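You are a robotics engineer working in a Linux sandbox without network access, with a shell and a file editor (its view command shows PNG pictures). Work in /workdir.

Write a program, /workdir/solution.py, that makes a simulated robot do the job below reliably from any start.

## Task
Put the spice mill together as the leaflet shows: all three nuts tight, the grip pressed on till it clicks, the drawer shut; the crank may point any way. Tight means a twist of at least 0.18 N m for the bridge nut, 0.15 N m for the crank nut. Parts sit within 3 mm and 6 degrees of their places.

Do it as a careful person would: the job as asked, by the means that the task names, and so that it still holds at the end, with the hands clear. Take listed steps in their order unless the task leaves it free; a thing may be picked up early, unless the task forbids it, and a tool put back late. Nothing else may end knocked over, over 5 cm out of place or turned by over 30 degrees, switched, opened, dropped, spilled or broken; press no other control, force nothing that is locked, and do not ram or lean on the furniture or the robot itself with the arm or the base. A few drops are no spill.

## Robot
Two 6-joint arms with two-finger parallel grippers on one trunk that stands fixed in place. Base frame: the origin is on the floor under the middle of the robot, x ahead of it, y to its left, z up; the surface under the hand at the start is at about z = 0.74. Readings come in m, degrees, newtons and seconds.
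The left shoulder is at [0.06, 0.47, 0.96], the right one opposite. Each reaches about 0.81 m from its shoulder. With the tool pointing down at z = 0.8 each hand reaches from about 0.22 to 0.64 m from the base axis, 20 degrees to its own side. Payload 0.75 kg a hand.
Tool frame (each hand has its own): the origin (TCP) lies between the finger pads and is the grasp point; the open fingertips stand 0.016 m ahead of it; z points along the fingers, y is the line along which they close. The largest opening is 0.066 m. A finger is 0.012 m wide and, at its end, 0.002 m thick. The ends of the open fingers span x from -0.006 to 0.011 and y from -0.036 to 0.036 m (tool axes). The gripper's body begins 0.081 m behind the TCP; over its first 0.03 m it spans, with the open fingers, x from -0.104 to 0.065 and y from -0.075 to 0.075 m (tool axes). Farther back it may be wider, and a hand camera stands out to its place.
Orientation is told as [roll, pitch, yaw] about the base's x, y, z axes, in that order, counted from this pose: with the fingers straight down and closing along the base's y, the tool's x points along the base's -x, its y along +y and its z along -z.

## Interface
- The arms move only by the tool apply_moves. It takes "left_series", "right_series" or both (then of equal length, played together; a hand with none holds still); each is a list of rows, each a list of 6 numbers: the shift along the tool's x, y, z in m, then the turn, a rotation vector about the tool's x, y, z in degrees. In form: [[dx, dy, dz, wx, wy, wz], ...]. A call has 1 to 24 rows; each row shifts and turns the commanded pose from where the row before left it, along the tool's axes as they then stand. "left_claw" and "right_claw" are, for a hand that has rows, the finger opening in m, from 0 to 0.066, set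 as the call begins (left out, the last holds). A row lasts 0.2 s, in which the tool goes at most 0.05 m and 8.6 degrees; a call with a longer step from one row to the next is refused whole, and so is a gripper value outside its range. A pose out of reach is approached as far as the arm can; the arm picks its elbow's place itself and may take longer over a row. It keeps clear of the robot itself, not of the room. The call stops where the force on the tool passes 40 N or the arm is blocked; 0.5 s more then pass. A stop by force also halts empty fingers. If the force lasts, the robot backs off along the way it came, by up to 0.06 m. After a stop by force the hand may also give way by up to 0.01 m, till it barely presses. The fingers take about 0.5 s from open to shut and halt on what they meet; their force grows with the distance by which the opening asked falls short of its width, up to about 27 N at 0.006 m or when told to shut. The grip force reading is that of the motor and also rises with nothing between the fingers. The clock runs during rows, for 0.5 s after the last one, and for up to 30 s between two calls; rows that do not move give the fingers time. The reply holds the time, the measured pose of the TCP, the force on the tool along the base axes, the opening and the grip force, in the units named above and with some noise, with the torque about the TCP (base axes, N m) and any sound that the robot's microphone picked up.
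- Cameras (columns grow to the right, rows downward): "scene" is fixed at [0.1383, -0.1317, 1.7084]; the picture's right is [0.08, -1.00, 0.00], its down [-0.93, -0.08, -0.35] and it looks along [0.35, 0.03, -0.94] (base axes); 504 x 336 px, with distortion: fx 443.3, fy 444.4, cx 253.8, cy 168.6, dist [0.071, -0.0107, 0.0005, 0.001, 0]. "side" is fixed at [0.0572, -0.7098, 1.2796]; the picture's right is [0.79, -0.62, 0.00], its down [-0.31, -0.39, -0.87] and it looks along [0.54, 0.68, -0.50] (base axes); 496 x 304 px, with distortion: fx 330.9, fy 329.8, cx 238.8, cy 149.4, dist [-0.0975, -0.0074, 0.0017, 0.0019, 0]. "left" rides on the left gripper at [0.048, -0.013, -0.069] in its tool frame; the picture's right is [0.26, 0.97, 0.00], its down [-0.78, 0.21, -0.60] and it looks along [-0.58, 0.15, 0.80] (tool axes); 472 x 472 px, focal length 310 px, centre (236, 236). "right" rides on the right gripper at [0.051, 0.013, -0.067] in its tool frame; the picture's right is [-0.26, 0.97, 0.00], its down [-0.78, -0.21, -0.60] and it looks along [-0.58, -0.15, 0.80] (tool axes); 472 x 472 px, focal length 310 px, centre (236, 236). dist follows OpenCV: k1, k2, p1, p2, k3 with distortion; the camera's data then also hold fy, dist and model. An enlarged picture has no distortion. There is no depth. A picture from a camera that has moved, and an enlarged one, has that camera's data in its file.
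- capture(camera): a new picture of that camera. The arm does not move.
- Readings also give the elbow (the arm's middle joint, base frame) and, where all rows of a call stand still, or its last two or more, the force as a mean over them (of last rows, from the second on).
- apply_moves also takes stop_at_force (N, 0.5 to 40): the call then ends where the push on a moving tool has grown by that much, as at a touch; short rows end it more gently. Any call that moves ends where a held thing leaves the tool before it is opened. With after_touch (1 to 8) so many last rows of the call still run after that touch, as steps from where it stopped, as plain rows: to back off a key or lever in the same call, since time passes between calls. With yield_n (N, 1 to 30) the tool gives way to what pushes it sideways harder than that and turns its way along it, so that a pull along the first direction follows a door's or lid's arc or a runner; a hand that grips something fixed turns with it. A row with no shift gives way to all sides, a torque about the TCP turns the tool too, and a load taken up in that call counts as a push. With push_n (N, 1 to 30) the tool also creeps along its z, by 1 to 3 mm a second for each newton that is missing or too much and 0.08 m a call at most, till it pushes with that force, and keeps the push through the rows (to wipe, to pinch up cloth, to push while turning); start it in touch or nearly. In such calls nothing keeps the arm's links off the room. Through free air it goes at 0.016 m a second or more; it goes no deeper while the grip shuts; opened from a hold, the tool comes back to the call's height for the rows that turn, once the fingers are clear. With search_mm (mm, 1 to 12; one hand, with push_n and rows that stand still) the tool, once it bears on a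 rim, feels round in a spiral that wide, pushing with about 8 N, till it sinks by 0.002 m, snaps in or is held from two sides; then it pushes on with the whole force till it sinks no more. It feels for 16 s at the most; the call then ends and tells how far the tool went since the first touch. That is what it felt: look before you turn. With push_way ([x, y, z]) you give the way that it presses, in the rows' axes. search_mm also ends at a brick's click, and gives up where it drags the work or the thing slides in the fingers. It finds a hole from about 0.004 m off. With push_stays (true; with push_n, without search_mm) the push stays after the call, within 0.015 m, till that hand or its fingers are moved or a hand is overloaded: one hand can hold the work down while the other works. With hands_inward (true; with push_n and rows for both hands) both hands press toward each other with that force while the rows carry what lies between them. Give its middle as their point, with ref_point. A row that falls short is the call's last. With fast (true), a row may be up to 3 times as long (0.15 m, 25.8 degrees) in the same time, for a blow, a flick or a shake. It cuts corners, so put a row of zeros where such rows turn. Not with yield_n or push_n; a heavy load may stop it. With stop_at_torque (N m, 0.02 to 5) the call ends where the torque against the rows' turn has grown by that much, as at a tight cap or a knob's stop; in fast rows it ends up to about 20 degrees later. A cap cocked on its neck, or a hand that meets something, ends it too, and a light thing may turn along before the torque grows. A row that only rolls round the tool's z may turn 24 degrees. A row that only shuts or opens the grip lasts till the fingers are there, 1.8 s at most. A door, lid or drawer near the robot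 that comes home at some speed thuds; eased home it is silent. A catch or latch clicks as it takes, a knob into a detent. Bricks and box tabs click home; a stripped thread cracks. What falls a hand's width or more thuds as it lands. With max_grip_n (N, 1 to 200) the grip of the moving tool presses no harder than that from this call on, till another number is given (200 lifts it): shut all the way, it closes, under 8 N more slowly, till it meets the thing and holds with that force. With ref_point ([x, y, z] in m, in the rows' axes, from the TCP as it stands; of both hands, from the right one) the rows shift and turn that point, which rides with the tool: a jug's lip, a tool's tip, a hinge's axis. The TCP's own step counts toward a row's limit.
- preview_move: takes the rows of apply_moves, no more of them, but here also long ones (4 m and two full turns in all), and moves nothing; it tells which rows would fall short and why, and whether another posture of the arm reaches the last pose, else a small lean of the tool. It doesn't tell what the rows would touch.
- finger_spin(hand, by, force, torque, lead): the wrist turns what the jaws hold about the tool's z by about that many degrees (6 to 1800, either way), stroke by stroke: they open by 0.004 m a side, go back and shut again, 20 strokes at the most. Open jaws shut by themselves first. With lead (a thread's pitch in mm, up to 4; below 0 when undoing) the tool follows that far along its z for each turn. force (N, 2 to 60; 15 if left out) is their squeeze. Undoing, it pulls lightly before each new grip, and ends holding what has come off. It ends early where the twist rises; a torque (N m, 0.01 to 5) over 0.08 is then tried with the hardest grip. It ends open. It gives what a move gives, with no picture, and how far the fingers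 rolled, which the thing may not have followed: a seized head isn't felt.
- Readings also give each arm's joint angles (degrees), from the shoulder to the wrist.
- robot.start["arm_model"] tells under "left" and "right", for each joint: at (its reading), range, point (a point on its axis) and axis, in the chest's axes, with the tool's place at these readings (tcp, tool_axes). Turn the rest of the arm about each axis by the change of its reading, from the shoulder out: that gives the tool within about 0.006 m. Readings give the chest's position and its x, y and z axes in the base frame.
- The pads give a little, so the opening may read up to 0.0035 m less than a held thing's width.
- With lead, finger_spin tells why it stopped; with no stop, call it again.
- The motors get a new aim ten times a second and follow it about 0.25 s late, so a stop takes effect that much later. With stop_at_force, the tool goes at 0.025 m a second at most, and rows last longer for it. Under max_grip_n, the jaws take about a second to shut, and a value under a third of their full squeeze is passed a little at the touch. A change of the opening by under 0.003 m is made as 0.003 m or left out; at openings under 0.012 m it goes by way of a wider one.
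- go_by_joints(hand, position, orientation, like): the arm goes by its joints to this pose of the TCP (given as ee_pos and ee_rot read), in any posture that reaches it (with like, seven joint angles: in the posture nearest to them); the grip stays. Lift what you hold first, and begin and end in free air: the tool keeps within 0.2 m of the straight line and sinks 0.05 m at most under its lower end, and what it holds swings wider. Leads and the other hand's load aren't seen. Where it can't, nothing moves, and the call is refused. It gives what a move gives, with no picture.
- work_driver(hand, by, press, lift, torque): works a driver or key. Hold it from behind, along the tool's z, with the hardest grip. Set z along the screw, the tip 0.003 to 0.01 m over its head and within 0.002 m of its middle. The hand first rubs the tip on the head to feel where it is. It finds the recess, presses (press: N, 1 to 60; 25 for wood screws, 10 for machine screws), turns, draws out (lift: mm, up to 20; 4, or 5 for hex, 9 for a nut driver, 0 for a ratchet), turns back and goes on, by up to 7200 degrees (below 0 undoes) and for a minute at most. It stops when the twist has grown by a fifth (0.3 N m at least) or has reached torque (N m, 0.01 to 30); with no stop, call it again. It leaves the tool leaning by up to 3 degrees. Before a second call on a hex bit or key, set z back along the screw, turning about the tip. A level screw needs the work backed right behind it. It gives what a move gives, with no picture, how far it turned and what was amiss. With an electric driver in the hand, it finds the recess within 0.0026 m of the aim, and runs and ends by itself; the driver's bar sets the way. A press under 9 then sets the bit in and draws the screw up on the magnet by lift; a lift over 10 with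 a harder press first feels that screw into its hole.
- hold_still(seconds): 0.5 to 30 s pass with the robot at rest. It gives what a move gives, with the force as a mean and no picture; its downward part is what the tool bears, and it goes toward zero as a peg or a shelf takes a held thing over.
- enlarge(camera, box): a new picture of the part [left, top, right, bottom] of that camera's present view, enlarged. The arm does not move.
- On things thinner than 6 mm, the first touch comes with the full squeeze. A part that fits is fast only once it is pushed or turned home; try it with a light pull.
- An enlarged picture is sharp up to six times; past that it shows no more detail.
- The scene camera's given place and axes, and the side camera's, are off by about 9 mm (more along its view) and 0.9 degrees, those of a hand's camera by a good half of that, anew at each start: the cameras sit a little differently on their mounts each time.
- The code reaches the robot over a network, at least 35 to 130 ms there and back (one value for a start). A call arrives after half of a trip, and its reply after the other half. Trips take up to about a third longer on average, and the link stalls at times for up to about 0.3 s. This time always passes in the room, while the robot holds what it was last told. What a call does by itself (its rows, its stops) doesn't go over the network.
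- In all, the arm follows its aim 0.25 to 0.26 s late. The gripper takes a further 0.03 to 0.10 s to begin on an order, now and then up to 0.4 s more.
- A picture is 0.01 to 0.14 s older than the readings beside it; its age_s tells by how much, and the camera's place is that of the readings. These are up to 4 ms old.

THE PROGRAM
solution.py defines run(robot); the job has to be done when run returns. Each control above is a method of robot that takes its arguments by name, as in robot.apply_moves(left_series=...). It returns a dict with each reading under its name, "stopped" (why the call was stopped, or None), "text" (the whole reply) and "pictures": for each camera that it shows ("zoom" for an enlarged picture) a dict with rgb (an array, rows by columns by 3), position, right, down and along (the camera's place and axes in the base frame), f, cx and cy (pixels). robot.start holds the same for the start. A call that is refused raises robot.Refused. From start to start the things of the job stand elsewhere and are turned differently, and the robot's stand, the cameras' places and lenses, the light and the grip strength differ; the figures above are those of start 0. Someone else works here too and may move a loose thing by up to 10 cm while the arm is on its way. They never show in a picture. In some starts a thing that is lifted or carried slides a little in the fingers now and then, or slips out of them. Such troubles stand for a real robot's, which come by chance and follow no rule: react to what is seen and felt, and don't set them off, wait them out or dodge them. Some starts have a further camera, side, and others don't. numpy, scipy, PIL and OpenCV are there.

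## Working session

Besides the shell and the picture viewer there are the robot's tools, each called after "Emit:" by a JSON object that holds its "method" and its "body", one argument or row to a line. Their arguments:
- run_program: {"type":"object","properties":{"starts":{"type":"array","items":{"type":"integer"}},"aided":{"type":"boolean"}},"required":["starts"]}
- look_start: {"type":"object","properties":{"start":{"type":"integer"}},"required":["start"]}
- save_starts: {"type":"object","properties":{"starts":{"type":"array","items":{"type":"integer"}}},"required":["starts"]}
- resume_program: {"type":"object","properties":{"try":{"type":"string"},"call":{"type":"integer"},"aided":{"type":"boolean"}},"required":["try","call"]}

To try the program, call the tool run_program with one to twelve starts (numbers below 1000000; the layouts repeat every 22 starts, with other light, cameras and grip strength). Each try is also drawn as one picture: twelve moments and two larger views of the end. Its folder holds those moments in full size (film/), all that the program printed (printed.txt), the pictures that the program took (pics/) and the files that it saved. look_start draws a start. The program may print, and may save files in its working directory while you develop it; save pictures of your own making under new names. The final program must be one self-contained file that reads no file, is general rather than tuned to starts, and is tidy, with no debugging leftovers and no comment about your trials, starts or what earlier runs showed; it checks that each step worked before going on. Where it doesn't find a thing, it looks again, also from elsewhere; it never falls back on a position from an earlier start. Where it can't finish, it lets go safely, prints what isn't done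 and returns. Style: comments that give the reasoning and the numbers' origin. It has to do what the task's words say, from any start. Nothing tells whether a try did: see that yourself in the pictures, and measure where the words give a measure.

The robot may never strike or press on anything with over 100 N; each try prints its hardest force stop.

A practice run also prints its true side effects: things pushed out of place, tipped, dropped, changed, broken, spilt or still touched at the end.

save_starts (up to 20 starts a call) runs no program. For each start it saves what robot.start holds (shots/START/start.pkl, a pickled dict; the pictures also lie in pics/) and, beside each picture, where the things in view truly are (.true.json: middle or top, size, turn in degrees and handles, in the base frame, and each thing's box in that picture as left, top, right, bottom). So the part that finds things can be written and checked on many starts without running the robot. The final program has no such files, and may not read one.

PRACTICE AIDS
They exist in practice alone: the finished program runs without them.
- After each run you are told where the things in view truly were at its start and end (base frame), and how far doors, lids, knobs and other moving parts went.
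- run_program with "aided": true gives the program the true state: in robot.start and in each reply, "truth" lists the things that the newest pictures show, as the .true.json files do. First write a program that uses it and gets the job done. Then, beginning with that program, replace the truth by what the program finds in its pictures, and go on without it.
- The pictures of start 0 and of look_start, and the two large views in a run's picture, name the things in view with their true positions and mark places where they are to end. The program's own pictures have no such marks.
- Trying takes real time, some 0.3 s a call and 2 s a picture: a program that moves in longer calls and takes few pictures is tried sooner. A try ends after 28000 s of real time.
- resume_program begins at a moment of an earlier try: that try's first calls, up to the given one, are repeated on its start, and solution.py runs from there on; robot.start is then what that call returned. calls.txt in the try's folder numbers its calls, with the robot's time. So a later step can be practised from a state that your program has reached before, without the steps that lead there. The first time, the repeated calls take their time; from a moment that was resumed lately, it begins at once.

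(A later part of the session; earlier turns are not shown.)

Emit:
{"method": "run_program", "body": {
  "starts": [17],
  "aided": true
}}

```text
start 17: the program ran to its end; ended at 1 s after 5 calls; force stops 0; side effects: none; picture: runs/002_start17/film.png
truly, at the start (base frame, m): spice drawer middle [0.325, 0.358, 0.756], turned -92.0 degrees; burr spindle middle [0.42, 0.256, 0.805], turned -56.0 degrees; ring burr middle [0.329, -0.006, 0.753], turned -39.0 degrees; copper hopper middle [0.329, 0.449, 0.757], turned -155.0 degrees; mill bridge middle [0.589, -0.172, 0.747], turned -11.0 degrees; mill crank middle [0.235, -0.059, 0.752], turned -79.0 degrees; bridge nut middle [0.318, -0.116, 0.748], turned 0.0 degrees; bridge nut middle [0.444, -0.078, 0.748], turned -12.0 degrees; crank nut middle [0.328, -0.317, 0.749], turned -19.0 degrees; crank grip middle [0.45, -0.283, 0.752], turned -114.0 degrees; spindle block middle [0.42, 0.256, 0.749], turned -56.0 degrees
truly, at the end (base frame, m): spice drawer middle [0.325, 0.358, 0.756], turned -92.0 degrees; burr spindle middle [0.42, 0.256, 0.805], turned -56.0 degrees; ring burr middle [0.329, -0.006, 0.753], turned -39.0 degrees; copper hopper middle [0.329, 0.449, 0.757], turned -155.0 degrees; mill bridge middle [0.589, -0.172, 0.747], turned -11.0 degrees; mill crank middle [0.235, -0.059, 0.752], turned -79.0 degrees; bridge nut middle [0.318, -0.116, 0.748], turned 0.0 degrees; bridge nut middle [0.444, -0.078, 0.748], turned -12.0 degrees; crank nut middle [0.328, -0.317, 0.749], turned -19.0 degrees; crank grip middle [0.45, -0.283, 0.752], turned -114.0 degrees; spindle block middle [0.42, 0.256, 0.749], turned -56.0 degrees
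['Refused', 'start']
a zoom (332, 504, 3) {'position': array([0.678 , 0.0356, 1.7864]), 'right': array([0.1057, 0.9944, 0.    ]), 'down': array([ 0.9387, -0.0998, -0.3301]), 'along': array([-0.3282,  0.0349, -0.944 ]), 'f': 1780.3, 'cx': 683.6, 'cy': 182.7, 'age_s': 0.024}
4.76 times; it has an f, cx and cy of its own
b zoom (332, 504, 3) {'position': array([0.678 , 0.0356, 1.7864]), 'right': array([0.1057, 0.9944, 0.    ]), 'down': array([ 0.9387, -0.0998, -0.3301]), 'along': array([-0.3282,  0.0349, -0.944 ]), 'f': 1780.3, 'cx': 400.5, 'cy': 277.7, 'age_s': 0.028}
4.76 times; it has an f, cx and cy of its own
c zoom (332, 504, 3) {'position': array([0.678 , 0.0356, 1.7864]), 'right': array([0.1057, 0.9944, 0.    ]), 'down': array([ 0.9387, -0.0998, -0.3301]), 'along': array([-0.3282,  0.0349, -0.944 ]), 'f': 1784.4, 'cx': 684.4, 'cy': -53.8, 'age_s': 0.041}
4.77 times; it has an f, cx and cy of its own
d zoom (332, 504, 3) {'position': array([0.678 , 0.0356, 1.7864]), 'right': array([0.1057, 0.9944, 0.    ]), 'down': array([ 0.9387, -0.0998, -0.3301]), 'along': array([-0.3282,  0.0349, -0.944 ]), 'f': 1782.3, 'cx': 400.6, 'cy': 40.6, 'age_s': 0.045}
4.76 times; it has an f, cx and cy of its own
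e zoom (332, 504, 3) {'position': array([0.678 , 0.0356, 1.7864]), 'right': array([0.1057, 0.9944, 0.    ]), 'down': array([ 0.9387, -0.0998, -0.3301]), 'along': array([-0.3282,  0.0349, -0.944 ]), 'f': 1788.6, 'cx': 222.5, 'cy': -149.4, 'age_s': 0.026}
4.78 times; it has an f, cx and cy of its own
```

```bash
cd /workdir; cat > solution.py <<'E'
import numpy as np
from PIL import Image
def run(robot):
    def sv(r,n):
        for k,p in r['pictures'].items():
            Image.fromarray(p['rgb']).save(f'{n}_{k}.png')
    k=0
    for y in (0,42,85):
        for x in (100,150,200):
            sv(robot.enlarge(camera='scene',box=[x,y,x+84,y+56]),f'z{k}'); k+=1
E
ls runs/002_start17 runs/002_start17/*
```

```text
runs/002_start17/a_zoom.png
runs/002_start17/b_zoom.png
runs/002_start17/c_zoom.png
runs/002_start17/calls.txt
runs/002_start17/d_zoom.png
runs/002_start17/e_zoom.png
runs/002_start17/film.png
runs/002_start17/printed.txt
runs/002_start17/solution.py

runs/002_start17:
a_zoom.png
b_zoom.png
c_zoom.png
calls.txt
d_zoom.png
e_zoom.png
film
film.png
pics
printed.txt
solution.py

runs/002_start17/film:
00_0s.png
01_0s.png
02_0s.png
03_0s.png
04_0s.png
05_0s.png
06_1s.png
07_1s.png
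08_1s.png
09_1s.png
10_1s.png
11_1s.png

runs/002_start17/pics:
000_left.json
000_left.png
000_right.json
000_right.png
000_scene.json
000_scene.png
000_side.json
000_side.png
001_zoom.json
001_zoom.png
002_zoom.json
002_zoom.png
003_zoom.json
003_zoom.png
004_zoom.json
004_zoom.png
005_zoom.json
005_zoom.png
```

Emit:
{"method": "run_program", "body": {
  "starts": [10],
  "aided": true
}}

```text
start 10: the program ran to its end; ended at 2 s after 9 calls; force stops 0; side effects: none; picture: runs/003_start10/film.png
truly, at the start (base frame, m): spice drawer middle [0.431, 0.15, 0.756], turned -125.0 degrees; burr spindle middle [0.638, 0.092, 0.805], turned -93.0 degrees; ring burr middle [0.434, -0.039, 0.753], turned 84.0 degrees; copper hopper middle [0.475, 0.329, 0.757], turned 111.0 degrees; mill bridge middle [0.662, -0.231, 0.747], turned -94.0 degrees; mill crank middle [0.452, -0.285, 0.752], turned 149.0 degrees; bridge nut middle [0.347, -0.055, 0.748], turned 14.0 degrees; bridge nut middle [0.542, -0.204, 0.748], turned 7.0 degrees; crank nut middle [0.492, -0.13, 0.749], turned -53.0 degrees; crank grip middle [0.337, -0.237, 0.752], turned 150.0 degrees; spindle block middle [0.638, 0.092, 0.749], turned -93.0 degrees
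truly, at the end (base frame, m): spice drawer middle [0.431, 0.15, 0.756], turned -125.0 degrees; burr spindle middle [0.638, 0.092, 0.805], turned -93.0 degrees; ring burr middle [0.434, -0.039, 0.753], turned 84.0 degrees; copper hopper middle [0.475, 0.329, 0.757], turned 111.0 degrees; mill bridge middle [0.662, -0.231, 0.747], turned -94.0 degrees; mill crank middle [0.452, -0.285, 0.752], turned 149.0 degrees; bridge nut middle [0.347, -0.055, 0.748], turned 14.0 degrees; bridge nut middle [0.542, -0.204, 0.748], turned 7.0 degrees; crank nut middle [0.492, -0.13, 0.749], turned -53.0 degrees; crank grip middle [0.337, -0.237, 0.752], turned 150.0 degrees; spindle block middle [0.638, 0.092, 0.749], turned -93.0 degrees
```

```bash
cd /workdir; cat > mont.py <<'E'
import sys, cv2, numpy as np
# usage: mont.py out cols scale files...
out,cols,sc=sys.argv[1],int(sys.argv[2]),float(sys.argv[3])
ims=[cv2.imread(f) for f in sys.argv[4:]]
ims=[cv2.resize(i,None,fx=sc,fy=sc,interpolation=cv2.INTER_AREA if sc<1 else cv2.INTER_CUBIC) for i in ims]
h=max(i.shape[0] for i in ims); w=max(i.shape[1] for i in ims)
rows=(len(ims)+cols-1)//cols
M=np.zeros((rows*h,cols*w,3),np.uint8)
for k,(i,f) in enumerate(zip(ims,sys.argv[4:])):
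    r,c=divmod(k,cols); M[r*h:r*h+i.shape[0],c*w:c*w+i.shape[1]]=i
    cv2.putText(M,f.split('/')[-1][:-4],(c*w+3,r*h+12),0,0.4,(0,255,255),1)
cv2.imwrite(out,M)
E
python3 mont.py /tmp/m.png 3 1 runs/003_start10/z?_zoom.png
```

```text
(no output)
```

View /tmp/m.png

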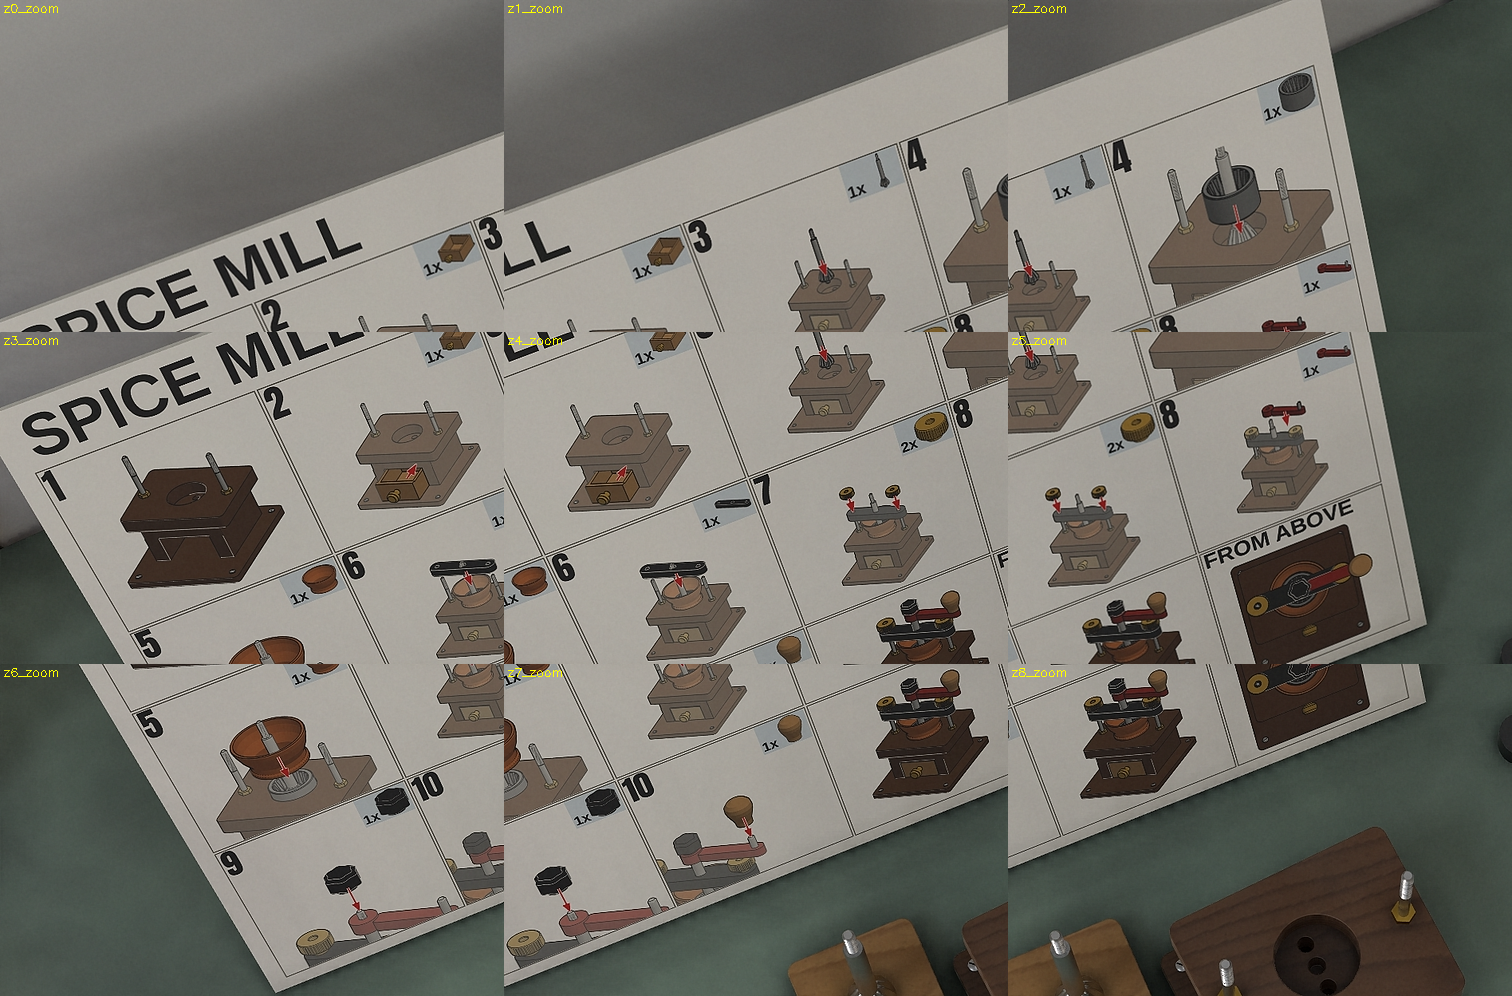

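View /workdir/runs/003_start10/film.png

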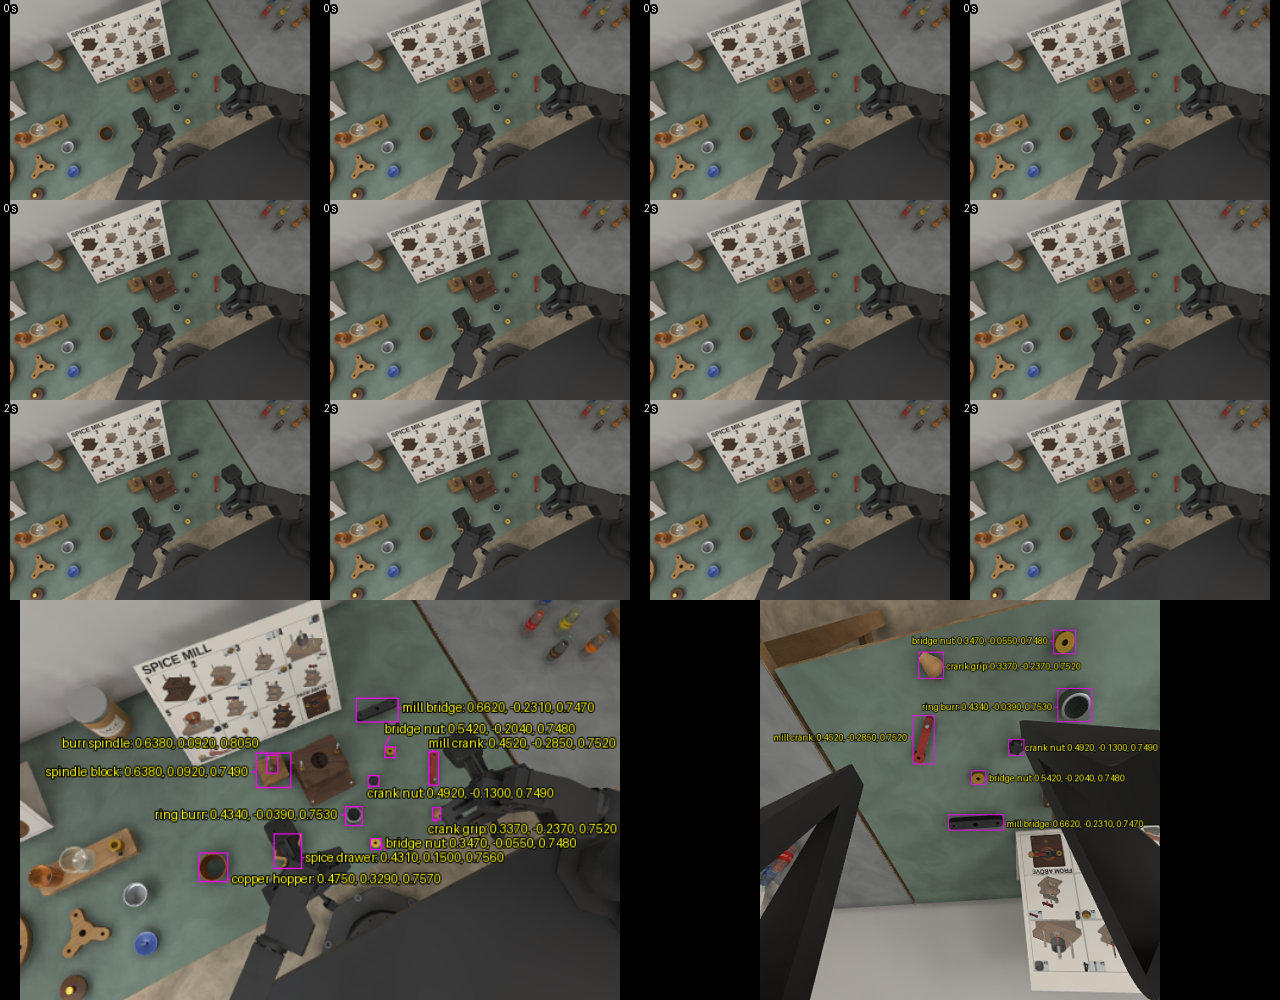

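```bash
cd /workdir
cat > solution.py <<'E'
import numpy as np, time, os
from scipy.spatial.transform import Rotation as Rot
R0=np.diag([-1.,1,-1])
def Rof(rpy): return Rot.from_euler('xyz',rpy,degrees=True).as_matrix()@R0
def run(robot):
    print(os.getcwd(), os.path.exists('/workdir/mont.py'))
    print({k:v for k,v in robot.start.items() if k in('truth',)})
    st=robot.start
    cp=np.array(st['right_ee_pos']); cR=Rof(st['right_ee_rot'])
    def show(r,n):
        print(n,r['t'],'cmd',np.round(cp,4),r['right_ee_pos'],r['right_ee_rot'],r['right_ft_force'],r['right_gripper_width'],r['stopped'],list(r['pictures']))
    t0=time.time()
    r=robot.apply_moves(right_series=[[0]*6]); print(r['text'], list(r), time.time()-t0); show(r,'zero')
    for i in range(2):
        r=robot.apply_moves(right_series=[[0]*6]); show(r,'zero')
    def mv(d,n=1,**k):
        nonlocal cp
        d=np.array(d,float); l=cR.T@d/n
        cp=cp+d
        t0=time.time()
        r=robot.apply_moves(right_series=[list(l)+[0,0,0]]*n,**k); show(r,str(d)+' %.1f'%(time.time()-t0)); return r
    mv([0.05,0.1,-0.2],10)
    r=robot.hold_still(seconds=1); show(r,'hold')
    for d in ([0.001,0,0],)*5+([-0.001,0,0],)*8+([0,0.001,0],)*5+([0,-0.001,0],)*8+([0,0,0.001],)*8+([0,0,-0.001],)*8:
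        mv(d)
    print(robot.preview_move(right_series=[[-0.5,0,0,0,0,0]]))
    r=robot.capture(camera='right'); print(r['text'],list(r))
E
```

```text
(no output)
```

Emit:
{"method": "run_program", "body": {
  "starts": [0],
  "aided": true
}}

```text
start 0: the program ran to its end; ended at 43 s after 49 calls; force stops 0; side effects: none; picture: runs/004_start0/film.png
truly, at the start (base frame, m): spice drawer middle [0.489, 0.187, 0.756], turned 121.0 degrees; burr spindle middle [0.508, 0.016, 0.805], turned -104.0 degrees; ring burr middle [0.604, -0.128, 0.753], turned 87.0 degrees; copper hopper middle [0.29, -0.075, 0.757], turned 169.0 degrees; mill bridge middle [0.481, -0.279, 0.747], turned 179.0 degrees; mill crank middle [0.335, -0.318, 0.752], turned 172.0 degrees; bridge nut middle [0.603, -0.278, 0.748], turned -23.0 degrees; bridge nut middle [0.423, -0.005, 0.748], turned -66.0 degrees; crank nut middle [0.319, -0.226, 0.749], turned -112.0 degrees; crank grip middle [0.47, -0.332, 0.752], turned 180.0 degrees; spindle block middle [0.508, 0.016, 0.749], turned -104.0 degrees
truly, at the end (base frame, m): spice drawer middle [0.489, 0.187, 0.756], turned 121.0 degrees; burr spindle middle [0.508, 0.016, 0.805], turned -104.0 degrees; ring burr middle [0.604, -0.128, 0.753], turned 87.0 degrees; copper hopper middle [0.29, -0.075, 0.757], turned 169.0 degrees; mill bridge middle [0.481, -0.279, 0.747], turned 179.0 degrees; mill crank middle [0.335, -0.318, 0.752], turned 172.0 degrees; bridge nut middle [0.603, -0.278, 0.748], turned -23.0 degrees; bridge nut middle [0.423, -0.005, 0.748], turned -66.0 degrees; crank nut middle [0.319, -0.226, 0.749], turned -112.0 degrees; crank grip middle [0.47, -0.332, 0.752], turned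 180.0 degrees; spindle block middle [0.508, 0.016, 0.749], turned -104.0 degrees; leaflet middle [0.757, -0.173, 0.873], turned -86.0 degrees
4304 -0.2694  0.9197] [0.4309, -0.2685, 0.9169] [-0.6, 1.1, 0.0] [0.2, 0.7, 0.6] 0.0659 None []
[ 0.     0.    -0.001] 1.0 42.0 cmd [ 0.4304 -0.2694  0.9187] [0.4316, -0.2683, 0.917] [-0.5, 0.9, 0.0] [1.0, 1.9, 0.1] 0.0659 None []
[ 0.     0.    -0.001] 0.6 42.8 cmd [ 0.4304 -0.2694  0.9177] [0.4314, -0.2683, 0.9164] [-0.5, 0.9, 0.0] [1.2, 0.9, -0.2] 0.0659 None []
{'stopped': None, 'text': 'right hand would fall short: row 1 (row 1: the arm is stretched; short by 0.326 m and 0.0 degrees; no clear posture reaches the last pose from here)', 'right hand would fall short': 'row 1 (row 1: the arm is stretched; short by 0.326 m and 0.0 degrees; no clear posture reaches the last pose from here)', 'truth': [{'name': 'spice drawer', 'centre': [0.489, 0.187, 0.756], 'size': [0.058, 0.089, 0.032], 'yaw': 121.0, 'tilt': 0, 'foot_top_z': [0.74, 0.772]}, {'name': 'burr spindle', 'centre': [0.508, 0.016, 0.805], 'size': [0.026, 0.026, 0.117], 'yaw': -104.0, 'tilt': 0, 'foot_top_z': [0.747, 0.864]}, {'name': 'ring burr', 'centre': [0.604, -0.128, 0.753], 'size': [0.042, 0.042, 0.026], 'yaw': 87.0, 'tilt': 0, 'foot_top_z': [0.74, 0.766]}, {'name': 'copper hopper', 'centre': [0.29, -0.075, 0.757], 'size': [0.068, 0.068, 0.034], 'yaw': 169.0, 'tilt': 0, 'foot_top_z': [0.74, 0.774]}, {'name': 'mill bridge', 'centre': [0.481, -0.279, 0.747], 'size': [0.12, 0.024, 0.014], 'yaw': 179.0, 'tilt': 0, 'foot_top_z': [0.74, 0.754]}, {'name': 'mill crank', 'centre': [0.335, -0.318, 0.752], 'size': [0.09, 0.022, 0.025], 'yaw': 172.0, 'tilt': 0, 'foot_top_z': [0.74, 0.765]}, {'name': 'bridge nut', 'centre': [0.603, -0.278, 0.748], 'size': [0.026, 0.026, 0.016],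 'yaw': -23.0, 'tilt': 0, 'foot_top_z': [0.74, 0.756]}, {'name': 'bridge nut', 'centre': [0.423, -0.005, 0.748], 'size': [0.026, 0.026, 0.016], 'yaw': -66.0, 'tilt': 0, 'foot_top_z': [0.74, 0.756]}, {'name': 'crank nut', 'centre': [0.319, -0.226, 0.749], 'size': [0.025, 0.025, 0.018], 'yaw': -112.0, 'tilt': 0, 'foot_top_z': [0.74, 0.758]}, {'name': 'crank grip', 'centre': [0.47, -0.332, 0.752], 'size': [0.027, 0.027, 0.033], 'yaw': 180.0, 'tilt': 75, 'foot_top_z': [0.729, 0.774]}, {'name': 'spindle block', 'centre': [0.508, 0.016, 0.749], 'size': [0.07, 0.07, 0.018], 'yaw': -104.0, 'tilt': 0, 'foot_top_z': [0.74, 0.758]}, {'name': 'leaflet', 'centre': [0.757, -0.173, 0.873], 'size': [0.42, 0.193, 0.265], 'yaw': -86.0, 'tilt': 0, 'foot_top_z': [0.74, 1.005]}], 'pictures': {}}
taken ['stopped', 'text', 'taken', 'truth', 'pictures']
```

```bash
cd /workdir; cut -c1-250 runs/004_start0/printed.txt; head runs/004_start0/calls.txt
```

```text
/workdir/runs/004_start0 True
{'truth': [{'name': 'spice drawer', 'centre': [0.489, 0.187, 0.756], 'size': [0.058, 0.089, 0.032], 'yaw': 121.0, 'tilt': 0, 'foot_top_z': [0.74, 0.772]}, {'name': 'burr spindle', 'centre': [0.508, 0.016, 0.805], 'size': [0.026, 0.026, 0.117], 'yaw':
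t: 1.3
left_ee_pos: [0.2872, 0.0137, 1.035]
left_ee_rot: [0.9, 0.6, -0.4]
left_ft_force: [-1.8, 3.6, -0.9]
left_mean force: [-1.35, 2.6, -1.74]
left_wrist_torque: [-0.09, -0.02, 0.0]
left_gripper_width: 0.0659
left_grasp_force: 0.0
left_joint angles: [63.5, 34.8, 0.0, 43.2, 0.2, 103.1, 63.1]
left_elbow: [0.1579, 0.273, 1.1718]
right_ee_pos: [0.3835, -0.3667, 1.1177]
right_ee_rot: [-0.3, 0.8, 0.0]
right_ft_force: [0.0, 0.7, 0.5]
right_mean force: [0.26, 0.05, -0.03]
right_wrist_torque: [0.02, 0.03, 0.0]
right_gripper_width: 0.0659
right_grasp_force: 0.0
right_joint angles: [17.7, -2.2, 0.0, 81.6, 0.0, 101.5, 17.6]
right_elbow: [0.105, -0.4551, 1.262]
right joints allow a turn about the tool's z of: [150.0, -190.0]
chest position: [0.0001, -0.0001, 0.9601]
chest axes: [[1.0, 0.0, 0.0], [0.0, 1.0, 0.0], [0.0, 0.0, 1.0]] ['stopped', 'text', 't', 'left_ee_pos', 'left_ee_rot', 'left_ft_force', 'left_mean force', 'left_wrist_torque', 'left_gripper_width', 'left_grasp_force', 'left_joint angles', 'left_elbow
zero 1.3 cmd [ 0.3834 -0.3664  1.1177] [0.3835, -0.3667, 1.1177] [-0.3, 0.8, 0.0] [0.0, 0.7, 0.5] 0.0659 None []
zero 2.1 cmd [ 0.3834 -0.3664  1.1177] [0.3835, -0.3667, 1.1177] [-0.3, 0.8, 0.1] [0.6, 0.5, -0.6] 0.0659 None []
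zero 3.0 cmd [ 0.3834 -0.3664  1.1177] [0.3835, -0.3667, 1.1177] [-0.3, 0.8, 0.1] [-0.3, -0.1, 0.2] 0.0659 None []
[ 0.05  0.1  -0.2 ] 1.4 5.7 cmd [ 0.4334 -0.2664  0.9177] [0.4333, -0.2668, 0.9208] [-0.4, 0.6, 0.0] [-0.8, -0.2, 1.4] 0.0659 None []
hold 7.3 cmd [ 0.4334 -0.2664  0.9177] [0.4335, -0.2666, 0.9204] [-0.4, 0.6, 0.0] [-0.3, -0.1, -1.1] 0.0659 None []
[0.001 0.    0.   ] 0.5 8.1 cmd [ 0.4344 -0.2664  0.9177] [0.4334, -0.2666, 0.9189] [-0.5, 0.8, 0.0] [-1.8, -0.7, -0.4] 0.0659 None []
[0.001 0.    0.   ] 0.6 9.0 cmd [ 0.4354 -0.2664  0.9177] [0.4338, -0.2667, 0.9178] [-0.5, 0.8, 0.0] [-1.9, -0.7, 0.7] 0.0659 None []
[0.001 0.    0.   ] 0.5 9.8 cmd [ 0.4364 -0.2664  0.9177] [0.4352, -0.2665, 0.9187] [-0.4, 0.6, 0.1] [-2.0, -1.1, -0.4] 0.0659 None []
[0.001 0.    0.   ] 0.6 10.7 cmd [ 0.4374 -0.2664  0.9177] [0.4355, -0.2663, 0.9183] [-0.4, 0.7, 0.1] [-2.5, -0.5, 0.4] 0.0659 None []
[0.001 0.    0.   ] 0.7 11.5 cmd [ 0.4384 -0.2664  0.9177] [0.4368, -0.266, 0.9179] [-0.4, 0.6, 0.1] [-3.1, -0.7, 0.6] 0.0659 None []
[-0.001  0.     0.   ] 0.5 12.4 cmd [ 0.4374 -0.2664  0.9177] [0.4369, -0.2659, 0.9179] [-0.4, 0.6, 0.1] [-2.8, -1.2, -0.5] 0.0659 None []
[-0.001  0.     0.   ] 0.5 13.2 cmd [ 0.4364 -0.2664  0.9177] [0.437, -0.2659, 0.918] [-0.4, 0.6, 0.1] [-0.3, -0.6, 0.3] 0.0659 None []
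[-0.001  0.     0.   ] 0.6 14.1 cmd [ 0.4354 -0.2664  0.9177] [0.437, -0.2659, 0.9179] [-0.4, 0.6, 0.1] [1.0, 0.7, 1.1] 0.0659 None []
[-0.001  0.     0.   ] 0.6 14.9 cmd [ 0.4344 -0.2664  0.9177] [0.4367, -0.266, 0.9176] [-0.4, 0.7, 0.1] [2.3, 0.0, -0.3] 0.0659 None []
[-0.001  0.     0.   ] 0.5 15.7 cmd [ 0.4334 -0.2664  0.9177] [0.4355, -0.2669, 0.9163] [-0.5, 0.9, 0.1] [2.5, 2.1, 0.8] 0.0659 None []
[-0.001  0.     0.   ] 0.8 16.6 cmd [ 0.4324 -0.2664  0.9177] [0.4343, -0.267, 0.9149] [-0.6, 1.0, 0.0] [1.5, 0.5, 0.5] 0.0659 None []
[-0.001  0.     0.   ] 0.5 17.4 cmd [ 0.4314 -0.2664  0.9177] [0.4339, -0.2671, 0.9146] [-0.6, 1.1, 0.0] [2.9, 1.3, 0.2] 0.0659 None []
[-0.001  0.     0.   ] 0.5 18.3 cmd [ 0.4304 -0.2664  0.9177] [0.4326, -0.2672, 0.9131] [-0.7, 1.3, 0.0] [2.9, 0.7, 0.5] 0.0659 None []
[0.    0.001 0.   ] 0.6 19.1 cmd [ 0.4304 -0.2654  0.9177] [0.4318, -0.2664, 0.913] [-0.7, 1.3, 0.0] [2.9, 1.3, -0.2] 0.0659 None []
[0.    0.001 0.   ] 0.5 20.0 cmd [ 0.4304 -0.2644  0.9177] [0.4314, -0.2659, 0.913] [-0.7, 1.3, 0.0] [1.3, 0.4, 1.0] 0.0659 None []
[0.    0.001 0.   ] 0.5 20.8 cmd [ 0.4304 -0.2634  0.9177] [0.4306, -0.265, 0.9131] [-0.7, 1.2, 0.0] [0.1, -1.0, -0.9] 0.0659 None []
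[0.    0.001 0.   ] 0.8 21.7 cmd [ 0.4304 -0.2624  0.9177] [0.4305, -0.2647, 0.9132] [-0.7, 1.2, 0.0] [0.5, 0.5, -1.4] 0.0659 None []
[0.    0.001 0.   ] 0.4 22.5 cmd [ 0.4304 -0.2614  0.9177] [0.4301, -0.2633, 0.9133] [-0.7, 1.2, 0.0] [0.6, -0.3, -0.1] 0.0659 None []
[ 0.    -0.001  0.   ] 0.6 23.4 cmd [ 0.4304 -0.2624  0.9177] [0.4302, -0.2633, 0.9135] [-0.7, 1.2, 0.0] [-0.7, 0.3, -1.4] 0.0659 None []
[ 0.    -0.001  0.   ] 0.6 24.2 cmd [ 0.4304 -0.2634  0.9177] [0.4303, -0.2632, 0.9136] [-0.7, 1.2, 0.0] [0.1, -0.2, -0.7] 0.0659 None []
[ 0.    -0.001  0.   ] 0.6 25.1 cmd [ 0.4304 -0.2644  0.9177] [0.4304, -0.2632, 0.9137] [-0.7, 1.1, 0.0] [2.0, 1.0, -0.8] 0.0659 None []
[ 0.    -0.001  0.   ] 0.4 25.9 cmd [ 0.4304 -0.2654  0.9177] [0.4308, -0.2639, 0.9138] [-0.7, 1.1, 0.0] [2.3, 1.2, -1.4] 0.0659 None []
[ 0.    -0.001  0.   ] 0.6 26.7 cmd [ 0.4304 -0.2664  0.9177] [0.4313, -0.2646, 0.9138] [-0.7, 1.1, 0.0] [1.6, 1.9, -1.4] 0.0659 None []
[ 0.    -0.001  0.   ] 0.5 27.6 cmd [ 0.4304 -0.2674  0.9177] [0.431, -0.2656, 0.9134] [-0.7, 1.2, 0.1] [2.2, 1.2, -0.2] 0.0659 None []
[ 0.    -0.001  0.   ] 0.4 28.4 cmd [ 0.4304 -0.2684  0.9177] [0.4317, -0.2668, 0.9134] [-0.7, 1.2, 0.0] [2.4, 1.4, 0.7] 0.0659 None []
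[ 0.    -0.001  0.   ] 0.5 29.3 cmd [ 0.4304 -0.2694  0.9177] [0.4309, -0.2678, 0.9122] [-0.8, 1.4, 0.0] [2.7, 1.5, -0.3] 0.0659 None []
[0.    0.    0.001] 0.6 30.1 cmd [ 0.4304 -0.2694  0.9187] [0.4309, -0.2679, 0.9123] [-0.8, 1.4, 0.0] [1.6, 1.3, -0.8] 0.0659 None []
[0.    0.    0.001] 0.6 31.0 cmd [ 0.4304 -0.2694  0.9197] [0.4309, -0.2679, 0.9124] [-0.8, 1.4, 0.0] [1.9, 0.7, -1.9] 0.0659 None []
[0.    0.    0.001] 1.0 31.8 cmd [ 0.4304 -0.2694  0.9207] [0.4305, -0.2681, 0.9127] [-0.8, 1.4, 0.0] [1.7, 0.4, -1.7] 0.0659 None []
[0.    0.    0.001] 0.6 32.7 cmd [ 0.4304 -0.2694  0.9217] [0.4304, -0.2679, 0.9138] [-0.8, 1.4, 0.0] [1.5, 0.4, -1.8] 0.0659 None []
[0.    0.    0.001] 0.6 33.5 cmd [ 0.4304 -0.2694  0.9227] [0.43, -0.2682, 0.9141] [-0.8, 1.4, 0.0] [1.3, 1.2, -1.1] 0.0659 None []
[0.    0.    0.001] 0.6 34.4 cmd [ 0.4304 -0.2694  0.9237] [0.4296, -0.2692, 0.9146] [-0.9, 1.7, 0.0] [0.6, 0.7, -1.7] 0.0659 None []
[0.    0.    0.001] 0.7 35.2 cmd [ 0.4304 -0.2694  0.9247] [0.4297, -0.269, 0.9154] [-0.9, 1.6, 0.0] [1.7, 0.3, -1.4] 0.0659 None []
[0.    0.    0.001] 0.6 36.0 cmd [ 0.4304 -0.2694  0.9257] [0.4295, -0.2693, 0.9162] [-0.9, 1.6, 0.0] [0.0, -0.2, -1.2] 0.0659 None []
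[ 0.     0.    -0.001] 0.9 36.9 cmd [ 0.4304 -0.2694  0.9247] [0.4295, -0.2693, 0.9165] [-0.9, 1.6, 0.0] [0.9, 0.9, -1.1] 0.0659 None []
[ 0.     0.    -0.001] 0.6 37.8 cmd [ 0.4304 -0.2694  0.9237] [0.4296, -0.2693, 0.9167] [-0.9, 1.6, 0.0] [1.2, 0.8, -0.8] 0.0659 None []
[ 0.     0.    -0.001] 0.7 38.6 cmd [ 0.4304 -0.2694  0.9227] [0.4295, -0.2691, 0.9168] [-0.8, 1.5, 0.0] [1.4, 0.7, 0.1] 0.0659 None []
[ 0.     0.    -0.001] 0.7 39.4 cmd [ 0.4304 -0.2694  0.9217] [0.4299, -0.2689, 0.9168] [-0.8, 1.4, 0.0] [1.7, 0.7, 0.3] 0.0659 None []
[ 0.     0.    -0.001] 0.6 40.3 cmd [ 0.4304 -0.2694  0.9207] [0.4299, -0.2689, 0.9169] [-0.8, 1.3, 0.0] [2.4, 0.5, -0.3] 0.0659 None []
[ 0.     0.    -0.001] 0.4 41.1 cmd [ 0.4304 -0.2694  0.9197] [0.4309, -0.2685, 0.9169] [-0.6, 1.1, 0.0] [0.2, 0.7, 0.6] 0.0659 None []
[ 0.     0.    -0.001] 1.0 42.0 cmd [ 0.4304 -0.2694  0.9187] [0.4316, -0.2683, 0.917] [-0.5, 0.9, 0.0] [1.0, 1.9, 0.1] 0.0659 None []
[ 0.     0.    -0.001] 0.6 42.8 cmd [ 0.4304 -0.2694  0.9177] [0.4314, -0.2683, 0.9164] [-0.5, 0.9, 0.0] [1.2, 0.9, -0.2] 0.0659 None []
{'stopped': None, 'text': 'right hand would fall short: row 1 (row 1: the arm is stretched; short by 0.326 m and 0.0 degrees; no clear posture reaches the last pose from here)', 'right hand would fall short': 'row 1 (row 1: the arm is stretched; shor
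taken ['stopped', 'text', 'taken', 'truth', 'pictures']
1 1.3 s apply_moves
2 2.1 s apply_moves
3 3.0 s apply_moves
4 5.7 s apply_moves
5 7.3 s hold_still
6 8.1 s apply_moves
7 9.0 s apply_moves
8 9.8 s apply_moves
9 10.7 s apply_moves
10 11.5 s apply_moves
```

```bash
cd /workdir; mkdir -p dev; cat > dev/lib0.py <<'E'
import numpy as np, time, os, pickle
from scipy.spatial.transform import Rotation as Rot
from PIL import Image
R0=np.diag([-1.,1,-1])
def Rof(rpy): return Rot.from_euler('xyz',rpy,degrees=True).as_matrix()@R0
def rpy_of(R): return Rot.from_matrix(R@R0).as_euler('xyz',degrees=True)
def rv(v): return Rot.from_rotvec(np.radians(v)).as_matrix()
def vr(R): return np.degrees(Rot.from_matrix(R).as_rotvec())
def Rz(a): return rv([0,0,a])
def Ry(a): return rv([0,a,0])
def Rx(a): return rv([a,0,0])
LOG=[]
def dump():
    pickle.dump(LOG,open('log.pkl','wb'))
class Hand:
    def __init__(s,robot,name):
        s.robot,s.name=robot,name; s.take(robot.start); s.cp,s.cR=s.p.copy(),s.R.copy()
    def take(s,r):
        n=s.name; s.last=r
        s.p=np.array(r[n+'_ee_pos']); s.R=Rof(r[n+'_ee_rot']); s.f=np.array(r[n+'_ft_force']); s.w=r[n+'_gripper_width']; s.q=np.array(r[n+'_joint angles'])
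    def show(s,tag=''):
        r=s.last;n=s.name
        print(f"{tag} t={r['t']} cmd {np.round(s.cp*1e3,1)} {np.round(rpy_of(s.cR),1)} at {np.round(s.p*1e3,1)} {r[n+'_ee_rot']} F {r[n+'_ft_force']} T {r[n+'_wrist_torque']} w {s.w} gf {r[n+'_grasp_force']} stop={r['stopped']}", {k:v for k,v in r.items() if not k.startswith(('left','right','chest')) and k not in('t','text','stopped','pictures','truth')})
    def rows_to(s,p,R,step=0.03,turn=8):
        n=max(1,int(np.ceil(max(np.linalg.norm(p-s.cp)/step,np.linalg.norm(vr(s.cR.T@R))/turn))))
        w=vr(s.cR.T@R)/n; d=(p-s.cp)/n; rows=[]; Rk=s.cR
        for i in range(n):
            rows.append([float(x) for x in (*(Rk.T@d),*w)]); Rk=Rk@rv(w)
        return rows
    def play(s,rows,claw=None,**k):
        for i in range(0,len(rows),24):
            part=rows[i:i+24]; a={s.name+'_series':part}
            if claw is not None: a[s.name+'_claw']=claw
            r=s.robot.apply_moves(**a,**k); s.take(r)
            for x in part: s.cp=s.cp+s.cR@np.array(x[:3]); s.cR=s.cR@rv(x[3:])
            if r['stopped'] or k.get('push_n'):
                s.cp,s.cR=s.p.copy(),s.R.copy(); break
        return r
    def go(s,p,R=None,step=0.03,claw=None,**k):
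        return s.play(s.rows_to(np.array(p,float),s.cR if R is None else R,step),claw,**k)
    def settle(s,p,R,n=3):
        p=np.array(p,float); s.go(p,R)
        for i in range(n):
            e=p-s.p
            if np.linalg.norm(e)<0.001: break
            s.go(s.cp+e,R@s.R.T@s.cR)
    def claw(s,w,**k): return s.play([[0]*6],claw=w,**k)
def pic(robot,cam,name,box=None,hand=None):
    r=robot.capture(camera=cam) if box is None else robot.enlarge(camera=cam,box=[int(b) for b in box])
    p=list(r['pictures'].values())[0]
    Image.fromarray(p['rgb']).save(name+'.png')
    LOG.append(dict(name=name,cam=cam,box=box,pic={k:v for k,v in p.items() if k!='rgb'},truth=r.get('truth'),hand=None if hand is None else dict(p=hand.p,R=hand.R,q=hand.q,w=hand.w)))
    return p
def proj(p,X):
    d=np.array(X)-p['position']; z=d@p['along']
    return np.array([p['cx']+p['f']*(d@p['right'])/z,p['cy']+p['f']*(d@p['down'])/z])
def zoom_on(robot,cam,p,X,half,name,hand=None):
    u=np.clip(proj(p,X),half,np.array(p['rgb'].shape[1::-1])-half)
    return pic(robot,cam,name,[u[0]-half,u[1]-half,u[0]+half,u[1]+half],hand)
E
cat > solution.py <<'E'
import sys; sys.path.insert(0,'/workdir/dev')
from lib0 import *
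def run(robot):
    h=Hand(robot,'right'); L=Hand(robot,'left')
    L.go([0.3,0.3,1.05],Rof([0,0,0]))
    M=np.array([0.48,-0.12,0.80])
    k=0
    for yaw,pitch,d in ((0,0,0.16),(0,0,0.09),(45,0,0.12),(90,0,0.12),(135,0,0.12),(-45,0,0.12),(-90,0,0.12),(0,30,0.14),(90,30,0.14),(0,-25,0.14),(20,-30,0.10),(-20,-25,0.12)):
        R=Rof([0,pitch,yaw])
        # put the mill above the fingers in the picture
        look=R@np.array([-0.35,-0.10,0.93]); cam=M-look*(d+0.08); p=cam-R@np.array([0.051,0.013,-0.067])
        print(np.round(p,3))
        pv=robot.preview_move(right_series=[[*(h.cR.T@(p-h.cp)),*vr(h.cR.T@R)]]); print(pv['text'])
        if 'short' in pv['text'] and 'would fall' in pv['text']: continue
        h.go([h.cp[0],h.cp[1],max(h.cp[2],0.95)]); h.go([p[0],p[1],max(p[2],0.95)],R); h.go(p,R); h.show()
        q=pic(robot,'right',f'v{k:02d}',hand=h)
        zoom_on(robot,'right',q,M,int(310*0.1/(d+0.08)),f'z{k:02d}',h)
        k+=1
    dump()
E
```

```text
(no output)
```

Emit:
{"method": "run_program", "body": {
  "starts": [0]
}}

```text
start 0: the program ran to its end; ended at 53 s after 63 calls; force stops 0; side effects: none; picture: runs/005_start0/film.png
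truly, at the start (base frame, m): spice drawer middle [0.489, 0.187, 0.756], turned 121.0 degrees; burr spindle middle [0.508, 0.016, 0.805], turned -104.0 degrees; ring burr middle [0.604, -0.128, 0.753], turned 87.0 degrees; copper hopper middle [0.29, -0.075, 0.757], turned 169.0 degrees; mill bridge middle [0.481, -0.279, 0.747], turned 179.0 degrees; mill crank middle [0.335, -0.318, 0.752], turned 172.0 degrees; bridge nut middle [0.603, -0.278, 0.748], turned -23.0 degrees; bridge nut middle [0.423, -0.005, 0.748], turned -66.0 degrees; crank nut middle [0.319, -0.226, 0.749], turned -112.0 degrees; crank grip middle [0.47, -0.332, 0.752], turned 180.0 degrees; spindle block middle [0.508, 0.016, 0.749], turned -104.0 degrees
truly, at the end (base frame, m): spice drawer middle [0.489, 0.187, 0.756], turned 121.0 degrees; burr spindle middle [0.508, 0.016, 0.805], turned -104.0 degrees; ring burr middle [0.604, -0.128, 0.753], turned 87.0 degrees; copper hopper middle [0.29, -0.075, 0.757], turned 169.0 degrees; mill bridge middle [0.481, -0.279, 0.747], turned 179.0 degrees; mill crank middle [0.335, -0.318, 0.752], turned 172.0 degrees; bridge nut middle [0.603, -0.278, 0.748], turned -23.0 degrees; bridge nut middle [0.423, -0.005, 0.748], turned -66.0 degrees; crank nut middle [0.319, -0.226, 0.749], turned -112.0 degrees; crank grip middle [0.47, -0.332, 0.752], turned 180.0 degrees; spindle block middle [0.508, 0.016, 0.749], turned -104.0 degrees; steel infuser middle [0.397, 0.41, 0.763], turned -90.0 degrees; drip dish middle [0.287, 0.44, 0.748], turned -90.0 degrees; leaflet middle [0.757, -0.173, 0.873], turned -86.0 degrees; drip nozzle middle [0.521, 0.41, 0.768], turned -90.0 degrees; water tank middle [0.527, 0.49, 0.791], turned -90.0 degrees
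[ 0.447 -0.109  0.956]
every row is in reach
 t=7.3 cmd [ 447.  -109.   956.2] [ 0.  0. -0.] at [ 447.7 -110.2  954.7] [-0.5, -0.1, -0.1] F [-3.3, -2.9, -0.9] T [0.09, -0.03, 0.02] w 0.0659 gf 0.1 stop=None {}
[ 0.472 -0.116  0.891]
every row is in reach
 t=10.9 cmd [ 471.5 -116.   891.1] [0. 0. 0.] at [ 474.4 -116.4  895.2] [-0.3, -0.4, -0.4] F [0.5, 0.1, 1.6] T [-0.03, 0.05, 0.02] w 0.0659 gf 0.1 stop=None {}
[ 0.462 -0.128  0.919]
every row is in reach
 t=15.6 cmd [ 461.6 -128.5  919. ] [ 0.  0. 45.] at [ 461.3 -128.9  911.4] [-0.2, 1.0, 44.8] F [3.7, 3.1, 0.9] T [-0.05, 0.03, -0.02] w 0.0659 gf 0.1 stop=None {}
[ 0.473 -0.139  0.919]
every row is in reach
 t=20.2 cmd [ 473. -139.  919.] [ 0.  0. 90.] at [ 474.3 -137.8  922.5] [-0.2, 0.2, 89.9] F [-0.2, 0.2, 0.1] T [-0.04, 0.06, 0.01] w 0.0659 gf 0.2 stop=None {}
[ 0.488 -0.138  0.919]
every row is in reach
 t=24.8 cmd [ 488.5 -138.4  919. ] [  0.   0. 135.] at [ 489.5 -136.4  923.1] [-0.3, 0.3, 135.0] F [0.0, -0.2, 0.8] T [-0.03, 0.08, -0.05] w 0.0659 gf 0.2 stop=None {}
[ 0.472 -0.102  0.919]
every row is in reach
 t=32.8 cmd [ 471.5 -101.6  919. ] [  0.   0. -45.] at [ 473.6 -103.1  916.8] [-0.5, -0.2, -44.9] F [2.2, 1.1, 1.0] T [-0.04, 0.06, 0.0] w 0.0659 gf 0.2 stop=None {}
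[ 0.487 -0.101  0.919]
every row is in reach
 t=37.4 cmd [ 487. -101.  919.] [  0.   0. -90.] at [ 486.9 -101.4  904.2] [-1.2, -1.5, -89.8] F [5.6, 4.2, -0.8] T [-0.05, 0.02, -0.02] w 0.0659 gf 0.0 stop=None {}
[ 0.526 -0.111  0.932]
right hand would fall short: row 1 (row 1: the arm is stretched; short by 0.03 m and 65.0 degrees; no clear posture reaches the last pose from here)
[ 0.471 -0.074  0.932]
right hand would fall short: row 1 (row 1: the arm is stretched; short by 0.03 m and 155.0 degrees; no clear posture reaches the last pose from here)
[ 0.398 -0.111  0.914]
every row is in reach
 t=43.5 cmd [ 398.3 -111.   913.7] [ -0. -25.   0.] at [ 399.7 -111.6  917.7] [0.1, -25.2, -0.5] F [0.7, -0.4, 0.5] T [-0.03, 0.02, -0.04] w 0.0659 gf 0.1 stop=None {}
[ 0.421 -0.136  0.881]
every row is in reach
 t=47.7 cmd [ 421.4 -136.   880.9] [  0. -30.  20.] at [ 422.3 -135.9  884.7] [-0.2, -30.4, 19.7] F [0.6, 0.5, 1.1] T [-0.04, 0.04, -0.07] w 0.0659 gf 0.0 stop=None {}
[ 0.419 -0.09   0.9  ]
every row is in reach
 t=52.5 cmd [419.  -90.3 899.8] [ -0. -25. -20.] at [420.3 -91.4 904.3] [-0.1, -25.2, -20.3] F [-0.1, 0.2, 0.6] T [-0.05, 0.05, -0.04] w 0.0659 gf 0.1 stop=None {}
```

```bash
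cd /workdir; python3 mont.py /tmp/m.png 4 0.85 runs/005_start0/v*.png;  python3 mont.py /tmp/m2.png 3 1 runs/005_start0/z0[0-35-9].png
```

```text
(no output)
```

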